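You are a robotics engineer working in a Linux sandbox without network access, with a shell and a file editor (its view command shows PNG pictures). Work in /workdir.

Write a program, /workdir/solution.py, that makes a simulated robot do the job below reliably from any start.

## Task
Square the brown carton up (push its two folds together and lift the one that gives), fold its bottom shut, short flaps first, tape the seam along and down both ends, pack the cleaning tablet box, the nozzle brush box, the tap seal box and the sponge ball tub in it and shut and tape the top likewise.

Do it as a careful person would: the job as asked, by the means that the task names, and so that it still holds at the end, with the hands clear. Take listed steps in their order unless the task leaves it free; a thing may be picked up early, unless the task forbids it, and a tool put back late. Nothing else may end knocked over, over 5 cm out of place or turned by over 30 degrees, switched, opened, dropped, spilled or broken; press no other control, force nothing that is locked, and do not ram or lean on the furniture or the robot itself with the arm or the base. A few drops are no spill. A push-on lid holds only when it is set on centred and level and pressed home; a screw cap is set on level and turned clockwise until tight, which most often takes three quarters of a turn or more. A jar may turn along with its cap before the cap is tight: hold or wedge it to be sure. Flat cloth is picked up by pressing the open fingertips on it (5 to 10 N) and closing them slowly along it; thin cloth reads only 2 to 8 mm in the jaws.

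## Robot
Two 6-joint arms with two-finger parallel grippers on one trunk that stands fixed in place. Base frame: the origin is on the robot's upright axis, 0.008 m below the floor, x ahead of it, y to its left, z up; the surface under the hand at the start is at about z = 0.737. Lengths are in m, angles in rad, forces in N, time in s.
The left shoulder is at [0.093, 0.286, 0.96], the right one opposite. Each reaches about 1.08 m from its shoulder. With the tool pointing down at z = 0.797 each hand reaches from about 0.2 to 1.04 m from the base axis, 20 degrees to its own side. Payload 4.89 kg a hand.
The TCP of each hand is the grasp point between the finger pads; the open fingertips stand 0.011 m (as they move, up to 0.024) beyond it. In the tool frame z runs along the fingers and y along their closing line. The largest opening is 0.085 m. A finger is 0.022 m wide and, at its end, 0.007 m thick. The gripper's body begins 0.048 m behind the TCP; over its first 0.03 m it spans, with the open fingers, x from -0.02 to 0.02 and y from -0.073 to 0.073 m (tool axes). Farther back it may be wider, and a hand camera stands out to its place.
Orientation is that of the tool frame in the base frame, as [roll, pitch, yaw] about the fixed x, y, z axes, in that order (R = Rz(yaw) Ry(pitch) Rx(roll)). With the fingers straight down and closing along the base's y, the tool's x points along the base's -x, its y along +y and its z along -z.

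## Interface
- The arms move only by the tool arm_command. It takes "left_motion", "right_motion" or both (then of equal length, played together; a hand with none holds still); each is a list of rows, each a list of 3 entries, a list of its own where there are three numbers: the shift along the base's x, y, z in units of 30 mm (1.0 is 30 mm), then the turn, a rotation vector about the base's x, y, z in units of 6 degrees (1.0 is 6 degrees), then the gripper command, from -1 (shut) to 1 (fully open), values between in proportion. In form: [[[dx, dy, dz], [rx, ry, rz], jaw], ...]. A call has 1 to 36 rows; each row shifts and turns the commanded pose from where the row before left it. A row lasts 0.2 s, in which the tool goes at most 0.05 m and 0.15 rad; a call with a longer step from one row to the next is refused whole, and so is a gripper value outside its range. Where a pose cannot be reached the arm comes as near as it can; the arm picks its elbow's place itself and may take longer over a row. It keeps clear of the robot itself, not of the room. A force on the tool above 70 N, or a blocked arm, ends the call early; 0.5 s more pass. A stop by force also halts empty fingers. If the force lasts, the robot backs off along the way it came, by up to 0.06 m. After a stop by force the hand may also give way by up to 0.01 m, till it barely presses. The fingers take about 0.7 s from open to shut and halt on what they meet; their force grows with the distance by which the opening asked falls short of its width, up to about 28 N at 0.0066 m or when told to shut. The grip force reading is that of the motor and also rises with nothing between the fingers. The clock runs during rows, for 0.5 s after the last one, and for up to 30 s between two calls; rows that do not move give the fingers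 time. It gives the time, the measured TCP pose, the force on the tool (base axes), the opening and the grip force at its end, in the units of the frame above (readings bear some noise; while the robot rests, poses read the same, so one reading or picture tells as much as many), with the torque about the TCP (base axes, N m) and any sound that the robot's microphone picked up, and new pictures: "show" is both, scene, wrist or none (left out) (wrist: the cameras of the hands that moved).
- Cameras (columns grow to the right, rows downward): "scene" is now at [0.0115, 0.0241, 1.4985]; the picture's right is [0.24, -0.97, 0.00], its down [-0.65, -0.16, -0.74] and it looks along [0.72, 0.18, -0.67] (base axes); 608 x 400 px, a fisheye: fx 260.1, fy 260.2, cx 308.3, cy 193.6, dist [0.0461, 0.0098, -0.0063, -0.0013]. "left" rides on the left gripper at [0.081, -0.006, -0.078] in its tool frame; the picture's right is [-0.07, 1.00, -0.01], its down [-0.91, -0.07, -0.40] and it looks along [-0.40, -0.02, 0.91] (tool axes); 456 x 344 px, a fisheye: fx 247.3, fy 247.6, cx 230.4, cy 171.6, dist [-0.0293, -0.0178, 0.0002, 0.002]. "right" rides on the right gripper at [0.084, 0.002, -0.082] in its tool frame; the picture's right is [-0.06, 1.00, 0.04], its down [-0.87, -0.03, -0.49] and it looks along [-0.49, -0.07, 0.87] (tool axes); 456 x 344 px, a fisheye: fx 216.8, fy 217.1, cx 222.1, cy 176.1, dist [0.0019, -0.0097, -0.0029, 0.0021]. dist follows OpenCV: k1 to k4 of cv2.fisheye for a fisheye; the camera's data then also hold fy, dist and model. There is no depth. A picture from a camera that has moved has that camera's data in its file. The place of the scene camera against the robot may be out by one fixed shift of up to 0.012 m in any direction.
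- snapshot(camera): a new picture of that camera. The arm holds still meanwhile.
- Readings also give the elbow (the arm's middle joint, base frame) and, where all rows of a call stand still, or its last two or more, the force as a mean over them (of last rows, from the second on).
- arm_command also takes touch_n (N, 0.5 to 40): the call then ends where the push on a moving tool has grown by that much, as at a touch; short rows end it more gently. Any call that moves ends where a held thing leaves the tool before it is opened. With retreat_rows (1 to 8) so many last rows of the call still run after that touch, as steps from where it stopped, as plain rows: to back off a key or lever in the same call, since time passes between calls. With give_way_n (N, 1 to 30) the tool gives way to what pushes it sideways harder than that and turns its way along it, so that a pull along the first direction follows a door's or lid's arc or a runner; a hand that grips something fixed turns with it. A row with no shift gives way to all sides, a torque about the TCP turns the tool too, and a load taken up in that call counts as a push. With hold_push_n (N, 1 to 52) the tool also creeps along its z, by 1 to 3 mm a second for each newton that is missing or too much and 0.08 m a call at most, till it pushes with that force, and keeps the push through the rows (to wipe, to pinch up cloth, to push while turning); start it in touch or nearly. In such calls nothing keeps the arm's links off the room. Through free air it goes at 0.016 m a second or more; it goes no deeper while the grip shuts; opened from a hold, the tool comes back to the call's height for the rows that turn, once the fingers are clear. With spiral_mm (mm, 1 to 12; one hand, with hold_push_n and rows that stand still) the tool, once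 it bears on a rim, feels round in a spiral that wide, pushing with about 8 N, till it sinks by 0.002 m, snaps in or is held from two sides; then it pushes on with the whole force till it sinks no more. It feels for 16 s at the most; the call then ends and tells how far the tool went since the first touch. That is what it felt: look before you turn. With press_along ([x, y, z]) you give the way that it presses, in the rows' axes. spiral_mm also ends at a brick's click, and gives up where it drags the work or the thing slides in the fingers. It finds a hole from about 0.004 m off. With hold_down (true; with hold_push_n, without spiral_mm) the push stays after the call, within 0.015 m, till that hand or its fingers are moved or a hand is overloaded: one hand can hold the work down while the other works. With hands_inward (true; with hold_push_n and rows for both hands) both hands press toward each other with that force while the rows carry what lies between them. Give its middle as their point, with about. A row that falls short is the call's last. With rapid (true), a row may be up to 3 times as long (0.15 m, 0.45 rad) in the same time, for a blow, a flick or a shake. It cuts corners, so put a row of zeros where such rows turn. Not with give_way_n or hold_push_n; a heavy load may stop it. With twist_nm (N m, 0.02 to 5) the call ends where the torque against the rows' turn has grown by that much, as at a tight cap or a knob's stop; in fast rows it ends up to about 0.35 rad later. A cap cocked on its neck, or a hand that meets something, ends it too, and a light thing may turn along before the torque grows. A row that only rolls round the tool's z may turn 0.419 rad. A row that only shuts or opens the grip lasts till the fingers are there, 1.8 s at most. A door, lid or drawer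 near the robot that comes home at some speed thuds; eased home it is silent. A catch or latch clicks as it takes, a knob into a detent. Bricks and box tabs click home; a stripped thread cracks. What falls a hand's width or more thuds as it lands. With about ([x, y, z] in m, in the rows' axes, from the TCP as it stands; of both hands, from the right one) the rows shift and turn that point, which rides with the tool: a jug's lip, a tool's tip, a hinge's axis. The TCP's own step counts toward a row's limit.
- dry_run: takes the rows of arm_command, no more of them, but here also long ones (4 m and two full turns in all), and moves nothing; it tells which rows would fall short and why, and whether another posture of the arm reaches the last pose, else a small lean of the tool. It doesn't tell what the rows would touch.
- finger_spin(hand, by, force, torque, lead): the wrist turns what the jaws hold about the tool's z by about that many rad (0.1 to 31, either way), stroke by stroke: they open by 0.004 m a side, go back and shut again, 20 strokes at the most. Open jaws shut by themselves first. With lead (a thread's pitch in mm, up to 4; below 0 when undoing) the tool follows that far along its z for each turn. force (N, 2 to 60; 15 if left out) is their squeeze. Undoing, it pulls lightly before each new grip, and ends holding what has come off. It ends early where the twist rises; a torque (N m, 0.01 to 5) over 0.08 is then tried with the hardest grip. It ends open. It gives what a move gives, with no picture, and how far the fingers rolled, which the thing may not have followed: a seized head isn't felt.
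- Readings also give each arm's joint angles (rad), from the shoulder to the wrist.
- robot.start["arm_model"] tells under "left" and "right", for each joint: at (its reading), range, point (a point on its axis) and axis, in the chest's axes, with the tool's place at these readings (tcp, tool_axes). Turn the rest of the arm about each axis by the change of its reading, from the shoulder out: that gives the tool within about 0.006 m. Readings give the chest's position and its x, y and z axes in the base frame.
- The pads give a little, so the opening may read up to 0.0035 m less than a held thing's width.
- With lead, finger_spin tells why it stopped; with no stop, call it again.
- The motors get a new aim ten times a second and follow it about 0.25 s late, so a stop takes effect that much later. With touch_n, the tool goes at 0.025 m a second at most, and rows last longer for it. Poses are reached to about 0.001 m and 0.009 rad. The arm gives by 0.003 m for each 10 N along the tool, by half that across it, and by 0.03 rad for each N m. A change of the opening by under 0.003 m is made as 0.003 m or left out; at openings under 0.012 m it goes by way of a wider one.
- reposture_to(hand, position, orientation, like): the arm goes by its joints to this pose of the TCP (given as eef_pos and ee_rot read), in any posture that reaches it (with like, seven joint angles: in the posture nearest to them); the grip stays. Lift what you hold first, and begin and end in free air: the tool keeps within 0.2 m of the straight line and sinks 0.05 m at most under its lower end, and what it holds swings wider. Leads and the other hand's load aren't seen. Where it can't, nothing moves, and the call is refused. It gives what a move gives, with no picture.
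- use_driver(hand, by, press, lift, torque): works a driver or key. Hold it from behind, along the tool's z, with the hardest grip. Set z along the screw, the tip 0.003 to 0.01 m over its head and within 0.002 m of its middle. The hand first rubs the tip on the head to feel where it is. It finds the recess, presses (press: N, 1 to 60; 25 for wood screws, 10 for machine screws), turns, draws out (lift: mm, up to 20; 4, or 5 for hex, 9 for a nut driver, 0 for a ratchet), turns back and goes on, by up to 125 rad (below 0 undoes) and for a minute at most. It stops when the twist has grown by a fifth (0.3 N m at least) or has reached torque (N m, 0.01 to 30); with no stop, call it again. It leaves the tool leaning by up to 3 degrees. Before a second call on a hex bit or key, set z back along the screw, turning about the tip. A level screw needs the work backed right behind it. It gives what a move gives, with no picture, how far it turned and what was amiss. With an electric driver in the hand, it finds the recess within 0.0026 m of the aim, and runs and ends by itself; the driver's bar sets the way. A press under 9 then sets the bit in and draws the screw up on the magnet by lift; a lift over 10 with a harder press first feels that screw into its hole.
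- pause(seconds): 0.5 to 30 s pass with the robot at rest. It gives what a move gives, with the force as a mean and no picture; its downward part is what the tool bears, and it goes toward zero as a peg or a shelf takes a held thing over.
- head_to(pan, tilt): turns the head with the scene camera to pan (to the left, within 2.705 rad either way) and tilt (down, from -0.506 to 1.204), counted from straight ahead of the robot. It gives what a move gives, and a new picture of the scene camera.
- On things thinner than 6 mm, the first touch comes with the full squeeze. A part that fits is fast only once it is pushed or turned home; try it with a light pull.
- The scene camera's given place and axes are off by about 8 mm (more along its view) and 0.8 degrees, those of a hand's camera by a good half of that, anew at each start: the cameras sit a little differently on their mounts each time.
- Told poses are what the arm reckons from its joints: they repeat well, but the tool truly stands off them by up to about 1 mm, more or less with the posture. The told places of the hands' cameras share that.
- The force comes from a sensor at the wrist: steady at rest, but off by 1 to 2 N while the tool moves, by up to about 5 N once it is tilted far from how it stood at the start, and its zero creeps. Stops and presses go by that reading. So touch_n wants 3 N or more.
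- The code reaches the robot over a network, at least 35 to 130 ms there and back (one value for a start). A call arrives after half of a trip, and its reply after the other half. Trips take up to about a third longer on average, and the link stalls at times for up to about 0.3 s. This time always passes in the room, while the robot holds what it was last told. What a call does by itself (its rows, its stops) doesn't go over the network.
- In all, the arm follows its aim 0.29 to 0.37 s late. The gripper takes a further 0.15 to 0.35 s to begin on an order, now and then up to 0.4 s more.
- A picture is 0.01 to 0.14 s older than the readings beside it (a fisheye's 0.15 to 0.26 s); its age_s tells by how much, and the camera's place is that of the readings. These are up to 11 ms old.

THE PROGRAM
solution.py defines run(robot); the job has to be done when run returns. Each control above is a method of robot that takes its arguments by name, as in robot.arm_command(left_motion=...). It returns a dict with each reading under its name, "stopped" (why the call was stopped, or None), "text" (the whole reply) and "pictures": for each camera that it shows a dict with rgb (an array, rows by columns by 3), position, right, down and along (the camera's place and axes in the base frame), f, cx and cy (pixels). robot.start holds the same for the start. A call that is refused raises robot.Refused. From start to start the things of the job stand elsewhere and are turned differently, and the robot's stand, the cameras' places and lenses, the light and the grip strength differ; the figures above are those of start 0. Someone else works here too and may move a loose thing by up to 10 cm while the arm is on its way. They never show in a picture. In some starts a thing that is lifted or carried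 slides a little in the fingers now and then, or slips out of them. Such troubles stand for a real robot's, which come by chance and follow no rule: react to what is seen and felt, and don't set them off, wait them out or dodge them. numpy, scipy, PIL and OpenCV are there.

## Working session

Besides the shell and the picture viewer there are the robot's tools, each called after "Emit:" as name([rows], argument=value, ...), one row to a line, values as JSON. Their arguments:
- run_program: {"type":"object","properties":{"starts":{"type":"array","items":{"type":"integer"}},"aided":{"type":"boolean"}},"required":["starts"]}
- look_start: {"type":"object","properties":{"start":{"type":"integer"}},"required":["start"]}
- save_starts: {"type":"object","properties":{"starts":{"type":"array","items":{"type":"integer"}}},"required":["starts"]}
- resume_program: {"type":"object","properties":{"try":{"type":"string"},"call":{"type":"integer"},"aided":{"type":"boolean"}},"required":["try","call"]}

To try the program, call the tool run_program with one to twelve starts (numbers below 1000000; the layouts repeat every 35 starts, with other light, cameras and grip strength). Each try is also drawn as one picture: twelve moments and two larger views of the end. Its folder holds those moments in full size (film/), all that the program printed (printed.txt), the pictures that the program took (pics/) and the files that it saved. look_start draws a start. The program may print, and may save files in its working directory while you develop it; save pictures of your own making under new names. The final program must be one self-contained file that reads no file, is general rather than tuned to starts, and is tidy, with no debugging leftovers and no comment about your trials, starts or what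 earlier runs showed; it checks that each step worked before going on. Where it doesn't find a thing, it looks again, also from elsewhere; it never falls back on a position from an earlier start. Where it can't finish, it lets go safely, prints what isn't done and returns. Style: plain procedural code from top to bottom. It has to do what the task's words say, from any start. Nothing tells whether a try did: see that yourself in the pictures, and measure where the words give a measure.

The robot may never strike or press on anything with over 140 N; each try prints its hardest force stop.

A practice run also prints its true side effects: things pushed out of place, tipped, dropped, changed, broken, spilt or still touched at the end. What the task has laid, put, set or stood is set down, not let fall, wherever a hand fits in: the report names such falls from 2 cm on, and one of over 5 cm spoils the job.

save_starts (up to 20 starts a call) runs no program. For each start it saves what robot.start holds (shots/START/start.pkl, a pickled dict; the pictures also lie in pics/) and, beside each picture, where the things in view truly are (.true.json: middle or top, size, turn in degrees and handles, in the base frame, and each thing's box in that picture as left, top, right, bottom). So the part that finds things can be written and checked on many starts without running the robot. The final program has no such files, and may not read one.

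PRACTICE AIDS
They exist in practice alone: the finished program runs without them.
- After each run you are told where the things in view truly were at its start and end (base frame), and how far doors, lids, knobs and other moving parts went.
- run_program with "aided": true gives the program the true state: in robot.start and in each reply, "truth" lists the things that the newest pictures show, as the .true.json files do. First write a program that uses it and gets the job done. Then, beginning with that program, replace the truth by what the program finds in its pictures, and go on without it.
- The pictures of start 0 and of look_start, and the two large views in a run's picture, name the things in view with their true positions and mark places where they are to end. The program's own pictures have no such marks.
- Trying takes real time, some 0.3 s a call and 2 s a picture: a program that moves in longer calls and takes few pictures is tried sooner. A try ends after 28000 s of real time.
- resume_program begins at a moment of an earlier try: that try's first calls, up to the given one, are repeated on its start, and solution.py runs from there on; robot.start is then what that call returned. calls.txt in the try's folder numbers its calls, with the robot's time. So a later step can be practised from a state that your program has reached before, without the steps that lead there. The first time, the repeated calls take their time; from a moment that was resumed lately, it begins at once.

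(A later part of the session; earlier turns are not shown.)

```bash
cd /workdir && ls -la . src dev
```

```text
.:
total 88
drwxr-xr-x  9 agent agent  4096 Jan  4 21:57 .
drwxr-xr-x 22 root  root   4096 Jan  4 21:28 ..
drwxr-xr-x  2 agent agent  4096 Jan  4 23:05 __pycache__
drwxr-xr-x  2 agent agent  4096 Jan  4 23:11 dev
drwxr-xr-x  2 agent agent  4096 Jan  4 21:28 pics
drwxr-xr-x 39 agent agent  4096 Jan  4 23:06 runs
drwxr-xr-x 37 agent agent  4096 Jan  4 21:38 shots
-rw-r--r--  1 agent agent 44807 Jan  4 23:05 solution.py
drwxr-xr-x  2 agent agent  4096 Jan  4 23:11 src
drwxr-xr-x  3 agent agent  4096 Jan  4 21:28 start0

dev:
total 8700
drwxr-xr-x 2 agent agent    4096 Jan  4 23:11 .
drwxr-xr-x 9 agent agent    4096 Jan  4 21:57 ..
-rw-r--r-- 1 agent agent    1590 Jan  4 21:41 cam.py
-rw-r--r-- 1 agent agent   10674 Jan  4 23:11 dbg.py
-rw-r--r-- 1 agent agent    1354 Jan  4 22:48 e1.py
-rw-r--r-- 1 agent agent     564 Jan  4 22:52 e2.py
-rw-r--r-- 1 agent agent     993 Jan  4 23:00 e3.py
-rw-r--r-- 1 agent agent    2513 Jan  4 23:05 e4.py
-rw-r--r-- 1 agent agent    2197 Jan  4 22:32 e_open.py
-rw-r--r-- 1 agent agent    2505 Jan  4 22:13 e_square.py
-rw-r--r-- 1 agent agent    2307 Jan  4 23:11 fake.py
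-rwxr-xr-x 1 agent agent     219 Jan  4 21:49 last.sh
-rw-r--r-- 1 agent agent    2195 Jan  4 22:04 lay.py
-rw-r--r-- 1 agent agent  129625 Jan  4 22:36 layouts.png
-rw-r--r-- 1 agent agent    1753 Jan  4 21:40 lib0.py
-rw-r--r-- 1 agent agent 2998248 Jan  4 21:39 m0.png
-rw-r--r-- 1 agent agent 2849892 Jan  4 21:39 m1.png
-rw-r--r-- 1 agent agent 2572833 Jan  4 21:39 m2.png
-rwxr-xr-x 1 agent agent     178 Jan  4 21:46 mk.sh
-rw-r--r-- 1 agent agent     418 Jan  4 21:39 mont.py
-rw-r--r-- 1 agent agent     134 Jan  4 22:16 off.py
-rw-r--r-- 1 agent agent    2830 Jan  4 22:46 old_turn.py
-rw-r--r-- 1 agent agent     567 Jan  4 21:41 pics.py
-rw-r--r-- 1 agent agent    3148 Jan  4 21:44 room.py
-rw-r--r-- 1 agent agent    1508 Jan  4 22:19 t1.py
-rw-r--r-- 1 agent agent     723 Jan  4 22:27 t2.py
-rw-r--r-- 1 agent agent    1618 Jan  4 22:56 t3.py
-rw-r--r-- 1 agent agent    1438 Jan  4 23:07 t4.py
-rw-r--r-- 1 agent agent     286 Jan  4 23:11 t5.py
-rw-r--r-- 1 agent agent    2727 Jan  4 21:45 tables.json
-rw-r--r-- 1 agent agent  227657 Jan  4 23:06 v.png
-rw-r--r-- 1 agent agent    5464 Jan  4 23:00 x.py

src:
total 48
drwxr-xr-x 2 agent agent  4096 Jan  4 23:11 .
drwxr-xr-x 9 agent agent  4096 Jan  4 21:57 ..
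-rw-r--r-- 1 agent agent  9795 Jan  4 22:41 a_core.py
-rw-r--r-- 1 agent agent  4906 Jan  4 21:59 b_vision.py
-rw-r--r-- 1 agent agent 10217 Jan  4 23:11 c_plan.py
-rw-r--r-- 1 agent agent  3496 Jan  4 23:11 e_turn.py
-rw-r--r-- 1 agent agent  3242 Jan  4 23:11 f_fold.py
```

```bash
cd /workdir && cat src/a_core.py src/c_plan.py
```

```text
import math

import cv2
import numpy as np
from scipy.optimize import least_squares, minimize
from scipy.spatial.transform import Rotation

HANDS = ("left", "right")
X, Y, Z = np.eye(3)
OPEN = 0.085

# What the program knows as it goes: the robot, its last readings and aims, and the things found.
now = {}


# ---------------------------------------------------------------- geometry

def vec(*values):
    return np.array(values, float)


def unit(v):
    return np.asarray(v, float) / np.linalg.norm(v, axis=-1, keepdims=True)


def shift(*offset):
    """The 4x4 shift by a vector or by x, y and z. Like turn, it gives an array of poses for an array of values."""
    offset = np.stack(np.broadcast_arrays(*offset), -1) if len(offset) == 3 else np.asarray(offset[0], float)
    pose = np.zeros(offset.shape[:-1] + (4, 4)) + np.eye(4)
    pose[..., :3, 3] = offset
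    return pose


def turn(axis, degrees):
    """The 4x4 turn about an axis."""
    x, y, z = unit(axis)
    cross = np.array([[0, -z, y, 0], [z, 0, -x, 0], [-y, x, 0, 0], [0, 0, 0, 0]])
    angle = np.radians(degrees)[..., None, None]
    return np.eye(4) + np.sin(angle) * cross + (1 - np.cos(angle)) * (cross @ cross)


def sin(degrees):
    return np.sin(np.radians(degrees))


def cos(degrees):
    return np.cos(np.radians(degrees))


def frame(point, z_axis, x_hint):
    """The pose at a point with this z axis and with its x axis as near to the hint as may be."""
    z = unit(z_axis)
    x = unit(x_hint - z * np.dot(x_hint, z))
    pose = shift(point)
    pose[:3, :3] = np.column_stack([x, np.cross(z, x), z])
    return pose


def inverse(pose):
    return np.linalg.inv(pose)


def apply(pose, points):
    """Points given in a frame, or in each of an array of frames, as seen from outside it."""
    points = np.asarray(points, float)
    return points @ np.swapaxes(pose[..., :3, :3], -1, -2) + (pose[..., None, :3, 3] if points.ndim > 1 else pose[..., :3, 3])


def heading(direction):
    return math.degrees(math.atan2(direction[1], direction[0]))


def wrap(degrees, period=360):
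    return (degrees + period / 2) % period - period / 2


def step_between(a, b):
    """The shift and the rotation vector, in base axes, from one pose to another."""
    return b[:3, 3] - a[:3, 3], Rotation.from_matrix(b[:3, :3] @ a[:3, :3].T).as_rotvec()


def stepped(pose, offset, rotation):
    moved = shift(pose[:3, 3] + offset)
    moved[:3, :3] = Rotation.from_rotvec(rotation).as_matrix() @ pose[:3, :3]
    return moved


def blend(a, b, share):
    offset, rotation = step_between(a, b)
    return stepped(a, offset * share, rotation * share)


# ---------------------------------------------------------------- arm model
# The right arm is the mirror image of the left one, so both are worked out as a left arm.

ARM_FOOT = vec(0.06, 0.42, 0.9602)
UPPER_ARM, FOREARM, WRIST_ASIDE, WRIST_AHEAD, WRIST_TO_TCP = 0.425, 0.392, 0.134, 0.1, 0.242
JOINT_LOW = vec(-2.967, -1.658, 0.035, -1.152, -2.967, -3.054)
JOINT_HIGH = vec(2.967, 1.955, 2.72, 4.765, 2.967, 3.054)


def mirror_of(hand):
    return vec(1, 1 if hand == "left" else -1, 1)


def solve_joints(hand, poses, wrist=1):
    """Joint angles (elbow up) for an array of tool poses, and how much reach is left at each."""
    m = mirror_of(hand)
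    axes = poses[:, :3, :3] * m[:, None] * m
    centre = poses[:, :3, 3] * m - WRIST_TO_TCP * axes[:, :, 2] - ARM_FOOT
    radius = np.hypot(centre[:, 0], centre[:, 1])
    aside = np.arcsin(np.minimum(WRIST_ASIDE / radius, 1))
    swing = np.arctan2(centre[:, 1], centre[:, 0]) + aside
    c, s = np.cos(swing)[:, None], np.sin(swing)[:, None]
    axes = axes * vec(-1, 1, -1)
    ahead, left, up = c * axes[:, 0] + s * axes[:, 1], c * axes[:, 1] - s * axes[:, 0], axes[:, 2]
    pitch = np.arctan2(wrist * ahead[:, 2], wrist * up[:, 2])
    out = radius * np.cos(aside) - WRIST_AHEAD * np.cos(pitch)
    high = centre[:, 2] + WRIST_AHEAD * np.sin(pitch)
    span = np.hypot(out, high)
    elbow = np.arccos(np.clip((span ** 2 - UPPER_ARM ** 2 - FOREARM ** 2) / (2 * UPPER_ARM * FOREARM), -1, 1))
    lift = np.arctan2(out, high) - np.arctan2(FOREARM * np.sin(elbow), UPPER_ARM + FOREARM * np.cos(elbow))
    joints = np.column_stack([-swing, lift, elbow, (lift + elbow - pitch + 1.33) % (2 * np.pi) - 1.33,
                              wrist * np.arccos(np.clip(left[:, 2], -1, 1)),
                              np.arctan2(wrist * left[:, 0], wrist * left[:, 1])])
    return joints, np.minimum(UPPER_ARM + FOREARM - span, radius - WRIST_ASIDE - 0.02)


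def arm_skeleton(joints):
    """Directions and joint places of a left arm, for an array of joint angles."""
    q = joints[:, :, None]
    ahead = np.cos(q[:, 0]) * X - np.sin(q[:, 0]) * Y
    inward = np.cross(ahead, Z)
    elbow = ARM_FOOT + UPPER_ARM * (np.sin(q[:, 1]) * ahead + np.cos(q[:, 1]) * Z)
    slope = q[:, 1] + q[:, 2]
    wrist = elbow + FOREARM * (np.sin(slope) * ahead + np.cos(slope) * Z)
    link = np.cos(slope - q[:, 3]) * ahead - np.sin(slope - q[:, 3]) * Z
    tool = np.cos(q[:, 4]) * inward + np.sin(q[:, 4]) * np.cross(link, inward)
    knuckle = wrist + WRIST_ASIDE * inward
    return inward, link, tool, elbow, wrist, knuckle, knuckle + WRIST_AHEAD * link


def tool_poses(hand, joints):
    _, link, tool, _, _, _, centre = arm_skeleton(joints)
    roll = joints[:, 5:]
    x = np.sin(roll) * np.cross(tool, link) - np.cos(roll) * link
    m = mirror_of(hand)
    poses = np.tile(np.eye(4), (len(joints), 1, 1))
    poses[:, :3] = np.stack([x * m, np.cross(tool * m, x * m), tool * m, (centre + WRIST_TO_TCP * tool) * m], -1)
    return poses


def arm_balls(hand, joints):
    """Balls that cover the links, for an array of joint angles: their middles and their radii."""
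    inward, link, tool, elbow, wrist, knuckle, centre = arm_skeleton(joints)
    rods = [(ARM_FOOT + 0.14 * inward, elbow + 0.14 * inward, 0.06, 8),
            (elbow - 0.005 * inward, elbow + 0.09 * inward, 0.06, 3),
            (elbow + 0.007 * inward, wrist + 0.007 * inward, 0.043, 11),
            (wrist - 0.028 * inward, knuckle, 0.045, 5),
            (knuckle - 0.02 * link, centre, 0.043, 4),
            (centre - 0.025 * tool, centre + 0.13 * tool, 0.043, 5)]
    middles = [a + (b - a) * share for a, b, _, count in rods for share in np.linspace(0, 1, count)]
    radii = [radius for _, _, radius, count in rods for _ in range(count)]
    return np.stack(middles, 1) * mirror_of(hand), np.array(radii)


def box_distance(points, pose, low, high):
    """Signed distance from points to a box that spans low..high in the given frame."""
    x, y, z = np.moveaxis(np.abs(apply(inverse(pose @ shift((high + low) / 2)), points)) - (high - low) / 2, -1, 0)
    outside = np.sqrt(np.maximum(x, 0) ** 2 + np.maximum(y, 0) ** 2 + np.maximum(z, 0) ** 2)
    return outside + np.minimum(np.maximum(np.maximum(x, y), z), 0)


# ---------------------------------------------------------------- moving

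def begin(robot):
    now.clear()
    now.update(robot=robot, reading=robot.start, aim={}, gap={}, load=dict.fromkeys(HANDS), things={})
    for hand in HANDS:
        now["aim"][hand] = measured(hand)
        now["gap"][hand] = min(opening(hand), OPEN)


def measured(hand):
    pose = shift(now["reading"][hand + "_eef_pos"])
    pose[:3, :3] = Rotation.from_euler("xyz", now["reading"][hand + "_ee_rot"]).as_matrix()
    return pose


def aim(hand):
    return now["aim"][hand].copy()


def force(hand):
    return vec(*now["reading"][hand + "_wrist_force"])


def opening(hand):
    return now["reading"][hand + "_gripper_width"]


def joints_of(hand):
    return np.delete(vec(*now["reading"][hand + "_joint angles"]), 2)


def fill_in(starts, routes, stride, swing):
    """Splits the routes of one or both hands into equally many small steps."""
    steps = {hand: [] for hand in routes}
    last = dict(starts)
    for index in range(max(len(route) for route in routes.values())):
        goals = {hand: route[min(index, len(route) - 1)] for hand, route in routes.items()}
        legs = {hand: step_between(last[hand], goals[hand]) for hand in routes}
        length = max(max(np.linalg.norm(offset) / stride, np.linalg.norm(rotation) / swing)
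                     for offset, rotation in legs.values())
        count = max(1, math.ceil(length - 1e-6))
        for hand, (offset, rotation) in legs.items():
            steps[hand] += [stepped(last[hand], offset * k / count, rotation * k / count) for k in range(1, count + 1)]
        last.update(goals)
    return steps


def play(routes, speed=0.2, spin=0.65, **options):
    """Moves the hands through their poses (speed in m/s, spin in rad/s). Returns why it stopped, or None."""
    steps = fill_in(now["aim"], routes, speed * 0.2, spin * 0.2)
    for first in range(0, len(next(iter(steps.values()))), 36):
        motions = {}
        for hand, poses in steps.items():
            rows = motions[hand + "_motion"] = []
            for pose in poses[first:first + 36]:
                offset, rotation = step_between(now["aim"][hand], pose)
                rows.append([(offset / 0.03).tolist(), (np.degrees(rotation) / 6).tolist(),
                             float(2 * now["gap"][hand] / OPEN - 1)])
                now["aim"][hand] = pose
        now["reading"] = now["robot"].arm_command(**motions, **options)
        why = now["reading"]["stopped"] or ("out of reach" if "out of reach" in now["reading"]["text"] else None)
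        if why:
            for hand in steps if "as much as was asked" in why else HANDS:
                now["aim"][hand] = measured(hand)
            return why
    return None


def set_gaps(**gaps):
    """Opens or shuts the jaws to these widths and waits for them."""
    now["gap"].update(gaps)
    play({hand: [aim(hand)] * 3 for hand in gaps})


# ---------------------------------------------------------------- keeping clear

ARM_BALLS, HAND_BALLS = 36, 13
ROOM_WANTED, ROOM_NEEDED = 0.04, 0.01
EITHER = (-1, 1, 1)


def hand_balls(gap):
    """Balls that cover the gripper and its camera, in the tool frame: rows of x, y, z and radius."""
    tip, half = fingertip(gap), gap / 2
    side = [(half + 0.002, tip - 0.009, 0.009), (half + 0.004, tip - 0.026, 0.011), (half + 0.014, tip - 0.05, 0.018),
            (0.05 + 0.1 * gap, -0.065 - 0.2 * gap, 0.016), (0.034 + 0.3 * gap, -0.048 - 0.15 * gap, 0.016)]
    return np.array([(0, sign * y, z, r) for y, z, r in side for sign in (1, -1)]
                    + [(0, 0, -0.088, 0.04), (0.086, 0, -0.09, 0.024), (0.055, 0, -0.105, 0.015)])


def fingertip(gap):
    """How far the fingertips stand beyond the TCP at this opening."""
    return math.sqrt(0.05715 ** 2 - (gap / 2 - 0.0054) ** 2) - 0.0327


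def body_balls(hand, poses, joints, gap, load=None):
    middles, radii = arm_balls(hand, joints)
    own = hand_balls(gap) if load is None else np.vstack([hand_balls(gap), load])
    placed = apply(poses, own[:, :3])
    return np.concatenate([middles, placed], 1), np.concatenate([radii, own[:, 3]])


def furniture():
    """The fixed things as boxes: frame, low corner, high corner."""
    table = now["table"]
    return [(table, vec(0, 0, -0.05), vec(TABLE_DEPTH, TABLE_WIDTH, 0)),
            (table, PARTITION_LOW, PARTITION_HIGH),
            (table, vec(-2, TABLE_WIDTH + 0.02, -1), vec(2, 2, 2)),
            (np.eye(4), vec(-0.1, -0.55, 0.7), vec(0.165, 0.55, 0.795)),
            (np.eye(4), vec(-0.2, -0.08, 0.7), vec(-0.045, 0.08, 1.58)),
            (np.eye(4), vec(-0.15, -0.09, 1.465), vec(0.04, 0.09, 1.6))]


def other(hand):
    return HANDS[hand == "left"]


def standing_balls(hand):
    middles, radii = body_balls(hand, measured(hand)[None], joints_of(hand)[None], now["gap"][hand], now["load"][hand])
    return middles[0], radii


def ball_distance(first, second):
    """For each posture, the least distance between two sets of balls."""
    (a, a_radii), (b, b_radii) = first, second
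    squares = (a ** 2).sum(-1)[..., None] + (b ** 2).sum(-1)[..., None, :] - 2 * a @ np.swapaxes(b, -1, -2)
    return ((np.sqrt(np.abs(squares)) - b_radii).min(-1) - a_radii).min(-1)


def room_around(hand, balls, boxes):
    """For each posture, the least distance of the arm and its load to the boxes and to the arm itself."""
    middles, radii = balls
    foot = np.broadcast_to((ARM_FOOT - np.outer([0, 0.1], Z)) * mirror_of(hand), (len(middles), 2, 3))
    trunk = np.concatenate([foot, middles[:, :20]], 1), np.concatenate([[0.07, 0.07], radii[:20]])
    return np.min([(box_distance(middles, *box) - radii).min(1) for box in boxes]
                  + [ball_distance((middles[:, 35:], radii[35:]), trunk)], 0)


def clearance(hand, joints, boxes, neighbour):
    balls = body_balls(hand, tool_poses(hand, joints), joints, now["gap"][hand], now["load"][hand])
    return np.minimum(room_around(hand, balls, boxes), ball_distance(balls, neighbour))


def rate(routes, gaps, loads=None, work=(), wrists=None):
    """The room to spare (m) at each moment of many candidate motions; routes hold the poses by candidate and moment.

    A hand may come closer to the things on the table than its arm, and its fingertips may touch table and work."""
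    spare, balls = {}, {}
    shape = np.broadcast_shapes(*[route.shape[:-2] for route in routes.values()])
    work = [(np.broadcast_to(pose, shape + (4, 4)).reshape(-1, 4, 4), low, high) for pose, low, high in work]
    for hand, route in routes.items():
        poses = np.broadcast_to(route, shape + (4, 4)).reshape(-1, 4, 4)
        wrist = np.broadcast_to((wrists or {}).get(hand, 1), shape)
        joints, reach = solve_joints(hand, poses, wrist.ravel())
        middles, radii = balls[hand] = body_balls(hand, poses, joints, gaps[hand], (loads or {}).get(hand))
        slim = np.where(np.arange(len(radii)) < ARM_BALLS, radii - 0.01, radii - 0.025)
        blunt = (radii > 0.012) & (np.arange(len(radii)) < ARM_BALLS + HAND_BALLS)
        spare[hand, "room"] = room_around(hand, balls[hand], furniture()[1:])
        spare[hand, "things"] = np.min([(box_distance(middles, *box) - slim).min(1) for box in now["things"].values()], 0)
        spare[hand, "work"] = np.min([(box_distance(middles[:, blunt], *box) - slim[blunt]).min(1) + 0.01
                                      for box in [furniture()[0], *work]], 0)
        spare[hand, "reach"] = reach + 0.02
        spare[hand, "joints"] = 0.015 + 0.2 * np.minimum(joints - JOINT_LOW, JOINT_HIGH - joints).min(1)
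        spare[hand, "wrist"] = 0.2 * np.abs(np.sin(joints[:, 4])) - 0.025
        leaps = np.abs(np.diff(joints.reshape(shape + (6,)), axis=1, prepend=joints[::shape[1], None])).max(-1)
        spare[hand, "leaps"] = 0.2 * (2 - leaps.ravel())
    if len(balls) == 2:
        spare["both", "arms"] = ball_distance(*balls.values()) + 0.005
    now["spare"] = now.get("spare", [])[-5:] + [spare]
    return np.min(list(spare.values()), 0).reshape(shape)


def choose(what, rating, **ranges):
    """Searches for the settings that leave most room. Each is (least, best liked, most), or EITHER for a sign.

    The rating takes each setting as a column of candidates."""
    low, liked, high = np.array(list(ranges.values()), float).T
    signs = np.array([span is EITHER for span in ranges.values()])
    chance = np.random.default_rng(0)

    def judge(tries):
        tries = np.where(signs, np.where(tries < 0, -1, 1), np.clip(tries, low, high))
        spare = rating(**{name: tries[:, [k]] for k, name in enumerate(ranges)})
        short = np.maximum(ROOM_WANTED - spare, 0)
        return tries, short.max(1) + short.mean(1) + 0.003 * (((tries - liked) / (high - low)) ** 2).sum(1), spare.min(1)

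    tries, costs, spare = judge(np.vstack([liked, chance.uniform(low, high, (70 * len(low), len(low)))]))
    for _ in range(5 + len(low)):
        best = costs.argsort()[:20]
        tries, costs, spare = tries[best], costs[best], spare[best]
        parent, a, b = chance.integers(0, [[10], [20], [20]], (3, 80))
        new = judge(tries[parent] + 0.55 * (tries[a] - tries[b]) + chance.normal(0, 0.03, (80, len(low))) * (high - low))
        tries, costs, spare = (np.concatenate(pair) for pair in zip((tries, costs, spare), new))
    if spare[costs.argmin()] < ROOM_NEEDED:
        raise RuntimeError(f"there is no room to {what}")
    return dict(zip(ranges, tries[costs.argmin()]))


def joint_line(a, b):
    count = math.ceil(np.abs((b - a) * vec(1, 1, 0.7, 0.45, 0.45, 0.3)).max() / 0.035)
    return np.linspace(a, b, count + 2)


def find_way(hand, start, goal, boxes, margin):
    """A chain of postures from start to goal that keeps the margin (two random trees, then short cuts), or None."""
    neighbour = standing_balls(other(hand))
    ends = np.array([start, goal])
    spare = clearance(hand, ends, boxes, neighbour) - 0.003

    def free(a, b):
        line = joint_line(a, b)
        needed = (spare + 0.06 * np.abs(line[:, None] - ends).max(-1)).min(1)
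        return (clearance(hand, line, boxes, neighbour) > np.minimum(needed, margin)).all()

    if free(start, goal):
        return [start, goal]
    chance = np.random.default_rng(0)
    low, high = np.maximum(ends.min(0) - 0.7, JOINT_LOW + 0.1), np.minimum(ends.max(0) + 0.7, JOINT_HIGH - 0.1)
    low[2] = max(low[2], 0.4)
    if start[4] > 0 and goal[4] > 0:
        low[4] = max(low[4], 0.25)
    if start[4] < 0 and goal[4] < 0:
        high[4] = min(high[4], -0.25)
    trees = [[[start]], [[goal]]]
    for attempt in range(900):
        target = chance.uniform(low, high)
        grown, waiting = trees[attempt % 2], trees[1 - attempt % 2]
        branch = min(grown, key=lambda chain: np.linalg.norm(chain[-1] - target))
        target = branch[-1] + (target - branch[-1]) * min(1, chance.uniform(0.3, 1) / np.linalg.norm(target - branch[-1]))
        if not free(branch[-1], target):
            continue
        grown.append(branch + [target])
        partner = min(waiting, key=lambda chain: np.linalg.norm(chain[-1] - target))
        if free(target, partner[-1]):
            chain = (grown[-1] + partner[::-1])[::1 - 2 * (attempt % 2)]
            for _ in range(25):
                chain = [p for a, b in zip(chain, chain[1:]) for p in (a, (a + b) / 2)] + [goal] if len(chain) < 6 else chain
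                first, last = sorted(chance.choice(len(chain), 2, replace=False))
                if free(chain[first], chain[last]):
                    chain = chain[:first + 1] + chain[last:]
            return chain
    return None


def travel(hand, pose, wrist=1, speed=0.24, spin=0.7):
    """Takes the hand to a pose through free air, round everything that is known."""
    start = joints_of(hand)
    goal, reach = solve_joints(hand, pose[None], wrist)
    if reach[0] < 0 or (goal < JOINT_LOW).any() or (goal > JOINT_HIGH).any():
        raise RuntimeError(f"the {hand} hand cannot reach where it has to go")
    boxes = furniture() + list(now["things"].values())
    chain = find_way(hand, start, goal[0], boxes, 0.035) or find_way(hand, start, goal[0], boxes, 0.018)
    if chain is None:
        raise RuntimeError(f"the {hand} hand has no free way to where it has to go")
    postures = np.vstack([joint_line(a, b)[1:] for a, b in zip(chain, chain[1:])])
    straight = np.abs(postures[:, 4]) < 0.2
    for part in np.split(postures, np.flatnonzero(np.diff(straight)) + 1):
        poses = tool_poses(hand, part)
        why = play({hand: poses}, speed, spin) if abs(part[0, 4]) >= 0.2 else go_by_joints(hand, poses[-1], part[-1])
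        if why:
            raise RuntimeError(f"the {hand} hand was held up: {why}")


def go_by_joints(hand, pose, joints):
    """Passes a straight wrist, where a pose does not tell the posture."""
    now["reading"] = now["robot"].reposture_to(
        hand=hand, position=pose[:3, 3].tolist(), orientation=Rotation.from_matrix(pose[:3, :3]).as_euler("xyz").tolist(),
        like=np.insert(joints, 2, 0).tolist())
    now["aim"][hand] = measured(hand) if now["reading"]["stopped"] else pose
    return now["reading"]["stopped"]
```

```bash
cd /workdir && cat src/b_vision.py src/e_turn.py src/f_fold.py
```

```text
# ---------------------------------------------------------------- cameras

def lens_gain(picture, angle):
    k, square = picture["dist"], angle * angle
    return 1 + square * (k[0] + square * (k[1] + square * (k[2] + square * k[3])))


def project(picture, points):
    """Pixel positions of points given in the base frame."""
    offset = np.asarray(points, float) - picture["position"]
    x, y = offset @ picture["right"], offset @ picture["down"]
    radius = np.hypot(x, y) + 1e-12
    angle = np.arctan2(radius, offset @ picture["along"])
    scale = np.where(angle < 1.3, angle * lens_gain(picture, angle), 9) / radius
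    return np.stack([picture["cx"] + picture["f"] * scale * x, picture["cy"] + picture["fy"] * scale * y], -1)


def rays(picture, pixels):
    pixels = np.asarray(pixels, float)
    x = (pixels[..., :1] - picture["cx"]) / picture["f"]
    y = (pixels[..., 1:] - picture["cy"]) / picture["fy"]
    angle = radius = np.hypot(x, y) + 1e-12
    for _ in range(8):
        angle = radius / lens_gain(picture, np.minimum(angle, 1.4))
    return np.sin(angle) / radius * (x * picture["right"] + y * picture["down"]) + np.cos(angle) * picture["along"]


def on_level(picture, pixels, height):
    """Where the rays through these pixels meet a level plane."""
    directions = rays(picture, pixels)
    return picture["position"] + directions * (height - picture["position"][2]) / directions[..., 2:]


def sample(image, pixels):
    pixels = pixels.astype(np.float32)
    return cv2.remap(image, pixels[..., 0], pixels[..., 1], cv2.INTER_LINEAR)


def colour_slopes(picture, blur):
    lab = cv2.cvtColor(picture["rgb"], cv2.COLOR_RGB2LAB) * np.float32([1, 2, 2])
    lab = cv2.GaussianBlur(lab, (0, 0), blur) * (blur / 8)
    return cv2.Sobel(lab, -1, 1, 0), cv2.Sobel(lab, -1, 0, 1)


def edge_points(edges, spacing):
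    """Points along straight edges, and the direction of the edge at each."""
    points, directions = [], []
    for a, b in np.asarray(edges, float):
        count = max(2, round(np.linalg.norm(b - a) / spacing))
        points += [a + (b - a) * (k + 0.5) / count for k in range(count)]
        directions += [unit(b - a)] * count
    return np.array(points), np.array(directions)


def edge_strength(picture, slopes, points, directions):
    """How clearly (0 to 1) the picture shows an edge of that direction at each point of a 2D array of points."""
    pixels = project(picture, points)
    tangent = project(picture, points + 0.003 * directions) - pixels
    tangent /= np.linalg.norm(tangent, axis=-1, keepdims=True) + 1e-9
    gx, gy = (sample(slope, pixels) for slope in slopes)
    across = np.linalg.norm(gx * tangent[..., 1:] - gy * tangent[..., :1], axis=-1)
    along = np.linalg.norm(gx * tangent[..., :1] + gy * tangent[..., 1:], axis=-1)
    return np.maximum(across - 2 * along, 0) / (across + 5)


# ---------------------------------------------------------------- the room
# Table frame: the origin is the near right corner of its top, x runs to the back and y to the left.

TABLE_DEPTH, TABLE_WIDTH, TABLE_HEIGHT = 0.80, 0.84, 0.731
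PARTITION_LOW, PARTITION_HIGH = vec(0.28, -0.14, -0.7), vec(1.2, -0.025, 0.64)


def room_edges():
    (x0, y0, _), (x1, y1, top) = PARTITION_LOW, PARTITION_HIGH
    return [((0, 0, 0), (0, TABLE_WIDTH, 0)), ((0, 0, 0), (0.45, 0, 0)),
            ((0, TABLE_WIDTH, 0), (TABLE_DEPTH, TABLE_WIDTH, 0)), ((TABLE_DEPTH, 0, 0), (TABLE_DEPTH, TABLE_WIDTH, 0)),
            ((x0, y0, 0), (x0, y0, top)), ((x0, y1, 0), (x0, y1, top)), ((x0, y0, top), (x0, y1, top)),
            ((x0, y0, top), (0.6, y0, top)), ((x0, y1, top), (0.6, y1, top))]


def find_table(picture, height):
    """Fits the edges of the table and of the partition beside it. Returns the table frame and how well it fits."""
    points, directions = edge_points(room_edges(), 0.02)
    corners = np.array([(x, y, height) for x in np.arange(0.05, 0.65, 0.025) for y in np.arange(-0.6, 0.25, 0.025)])
    slopes, guesses = colour_slopes(picture, 3.0), []
    for yaw in np.arange(-80, 30, 2.5):
        spun = turn(Z, yaw)
        scores = edge_strength(picture, slopes, apply(spun, points[::2]) + corners[:, None],
                               apply(spun, directions[::2])).mean(1)
        guesses.append((scores.max(), vec(*corners[scores.argmax(), :2], yaw / 60)))
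    slopes = colour_slopes(picture, 1.2)

    def pose_of(v):
        return shift(v[0], v[1], height) @ turn(Z, 60 * v[2])

    def misfit(v):
        pose = pose_of(v)
        return -edge_strength(picture, slopes, apply(pose, points)[None], directions @ pose[:3, :3].T).mean()

    fits = [minimize(misfit, v, method="Nelder-Mead", options={"initial_simplex": np.vstack([v, v + 0.012 * np.eye(3)]), "xatol": 3e-4})
            for _, v in sorted(guesses, key=lambda guess: -guess[0])[:6]]
    best = min(fits, key=lambda fit: fit.fun)
    return pose_of(best.x), -best.fun


# ---------------------------------------------------------------- turning the carton
# Carton frame: the origin is its middle, x runs along its length, y to the top flaps and z to the back wall.
# Stand frame: the origin is on the table under the standing carton, x runs along its length to the right and z up.

LENGTH, WIDTH, HEIGHT, FLAP, BOARD = 0.22, 0.15, 0.101, 0.075, 0.0035
HALF = vec(LENGTH / 2 + BOARD, HEIGHT / 2 + FLAP, WIDTH / 2 + BOARD)
SHUT = HEIGHT / 2 + BOARD
SIDE = {"left": -1, "right": 1}


def balls_for(pose, low, high, radius):
    """A grid of balls that fills a box."""
    steps = [np.linspace(a + radius * 0.7, b - radius * 0.7, math.ceil((b - a) / radius / 2.6)) for a, b in zip(low, high)]
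    middles = np.stack(np.meshgrid(*steps), -1).reshape(-1, 3)
    return np.column_stack([apply(pose, middles), np.full(len(middles), radius)])


def park(hand):
    """Takes a hand that is not needed out of the other's way."""
    def pose(azimuth, radius, height):
        return (shift(ARM_FOOT * mirror_of(hand)) @ turn(Z, SIDE[hand] * azimuth) @ shift(radius, 0, height)
                @ frame((0, 0, 0), -Z, SIDE[hand] * Y))

    bench = (now["table"], vec(-0.1, 0.2, 0), vec(0.4, 0.65, 0.5))
    travel(hand, pose(**choose("park", lambda **settings: rate({hand: pose(**settings)}, now["gap"], work=[bench]),
                               azimuth=(-60, -10, 75), radius=(0.33, 0.36, 0.5), height=(0.05, 0.2, 0.4))))


def carry_by_flap(hand, grip, start, goal, extent, wrists):
    """Lifts the carton, which the hand holds by a flap, and sets it down in another pose."""
    del now["things"]["carton"]
    now["load"][hand] = balls_for(inverse(grip), *extent, 0.025)
    play({hand: [shift(0, 0, 0.05) @ start @ grip]}, speed=0.1)
    travel(hand, shift(0, 0, 0.05) @ goal @ grip, wrists[1], speed=0.2, spin=0.6)
    play({hand: [goal @ grip]}, speed=0.05)
    now["load"][hand] = None
    set_gaps(**{hand: 0.03})
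    play({hand: [goal @ grip @ shift(0, 0, -0.06)]}, speed=0.08)
    now["things"]["carton"] = (goal, *extent)


def stand_bottom_up(lying, stand):
    """Takes the lying carton by the upper one of its long bottom flaps and stands it on its top flaps."""
    def poses(along, slant, camera, about, **_):
        grip = (shift(along, 0.006 - HALF[1], WIDTH / 2 + BOARD / 2) @ turn(Z, slant) @ frame((0, 0, 0), Y, X)
                @ turn(Z, 90 - 90 * camera))
        return grip, stand @ turn(Z, 90 - 90 * about) @ shift(0, 0, HALF[1]) @ turn(X, -90)

    def rating(side, first, last, **settings):
        grip, goal = poses(**settings)
        left, right = (np.hstack([rate({hand: place @ grip @ shift(0, 0, vec(-0.06, 0))}, {hand: 0.04}, wrists={hand: wrist})
                                  for place, wrist in ((lying, first), (goal, last))]) for hand in HANDS)
        return np.where(side < 0, left, right)

    now["things"].pop("carton", None)
    chosen = choose("stand the carton up", rating, side=EITHER, first=EITHER, last=EITHER, camera=EITHER, about=EITHER,
                    along=(-0.05, 0, 0.05), slant=(-50, 0, 50))
    hand, (grip, goal) = HANDS[int(chosen["side"] > 0)], poses(**chosen)
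    now["things"]["carton"] = (lying, -HALF, HALF)
    park(other(hand))
    now["gap"][hand] = 0.04
    travel(hand, lying @ grip @ shift(0, 0, -0.06), chosen["first"])
    play({hand: [lying @ grip]}, speed=0.08)
    set_gaps(**{hand: 0})
    carry_by_flap(hand, grip, lying, goal, (-HALF, HALF), (chosen["first"], chosen["last"]))


# ---------------------------------------------------------------- folding
# Lid frame: the stand frame raised to the outer face of the shut flaps.

def fingertips_at(point, lean_x, lean_y, spin, gap=0.0):
    """The hand with its fingertips at a point (a shift), its wrist leaning along x and y and its camera at spin from x."""
    return point @ turn(X, -lean_y) @ turn(Y, lean_x) @ turn(Z, spin) @ frame((0, 0, 0), -Z, X) @ shift(0, 0, -fingertip(gap))


def fold_pair(lid, long, angle, seconds):
    """Folds two opposite flaps at once, so that their pushes cancel, and holds them until the creases have set."""
    hinge, depth = (WIDTH / 2, BOARD) if long else (LENGTH / 2, 2 * BOARD)
    angles = np.r_[0, 0, np.linspace(0, angle, 7), angle - 30, angle - 60, angle - 60]
    off = BOARD + np.r_[0.022, 0.022, np.zeros(8), 0.005, 0.005]
    rise = np.r_[0.045, np.zeros(10), 0.085 - 0.058 * cos(angle - 60)]
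    folded = np.minimum(angles / 90, 1)

    def routes(swap, **leans):
        poses = {}
        for hand, side in SIDE.items():
            out = side * swap * (Y if long else X)
            first_x, last_x, first_y, last_y, spin = (leans[hand + part] for part in ("_x0", "_x1", "_y0", "_y1", "_spin"))
            pose = fingertips_at(np.eye(4), side * (first_x + (last_x - first_x) * folded),
                                 first_y + (last_y - first_y) * folded, spin + 90 - 90 * side)
            normal = np.outer(cos(angles), out) + np.outer(sin(angles), Z)
            corner = np.abs((normal[:, None] @ pose[..., :3, :2])[..., 0, :]) @ vec(0.011, 0.007)
            point = np.outer(hinge - 0.058 * sin(angles), out) + np.outer(0.058 * cos(angles) - depth + rise, Z)
            poses[hand] = lid @ shift(point + (off + corner)[..., None] * normal) @ pose
        return poses

    standing = [] if long else [(lid, vec(-LENGTH / 2, y - BOARD / 2, -0.1), vec(LENGTH / 2, y + BOARD / 2, FLAP - BOARD))
                                for y in (-WIDTH / 2 - BOARD / 2, WIDTH / 2 + BOARD / 2)]
    spans = {"_x0": (-15, 15, 35), "_x1": (-15, 15, 35), "_y0": (-20, 0, 20), "_y1": (-25, 0, 25), "_spin": (-100, 0, 100)}
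    carton = now["things"].pop("carton")
    now["gap"].update(left=0, right=0)
    poses = routes(**choose("fold the flaps", lambda **settings: rate(routes(**settings), now["gap"], work=standing), swap=EITHER,
                            **{hand + part: span for hand in HANDS for part, span in spans.items()}))
    now["things"]["carton"] = carton
    travel_both({hand: route[0] for hand, route in poses.items()})
    play({hand: route[1:9] for hand, route in poses.items()}, speed=0.07)
    now["robot"].pause(seconds=seconds)
    play({hand: route[9:] for hand, route in poses.items()}, speed=0.07)


def travel_both(goals):
    """Takes both hands to their poses, first the one whose goal the other arm is farther from."""
    def room(hand):
        joints, _ = solve_joints(hand, goals[hand][None])
        return ball_distance(body_balls(hand, goals[hand][None], joints, now["gap"][hand]), standing_balls(other(hand)))[0]

    first = max(HANDS, key=room)
    if room(first) < 0.025:
        park(other(first))
    travel(first, goals[first])
    travel(other(first), goals[other(first)])
```

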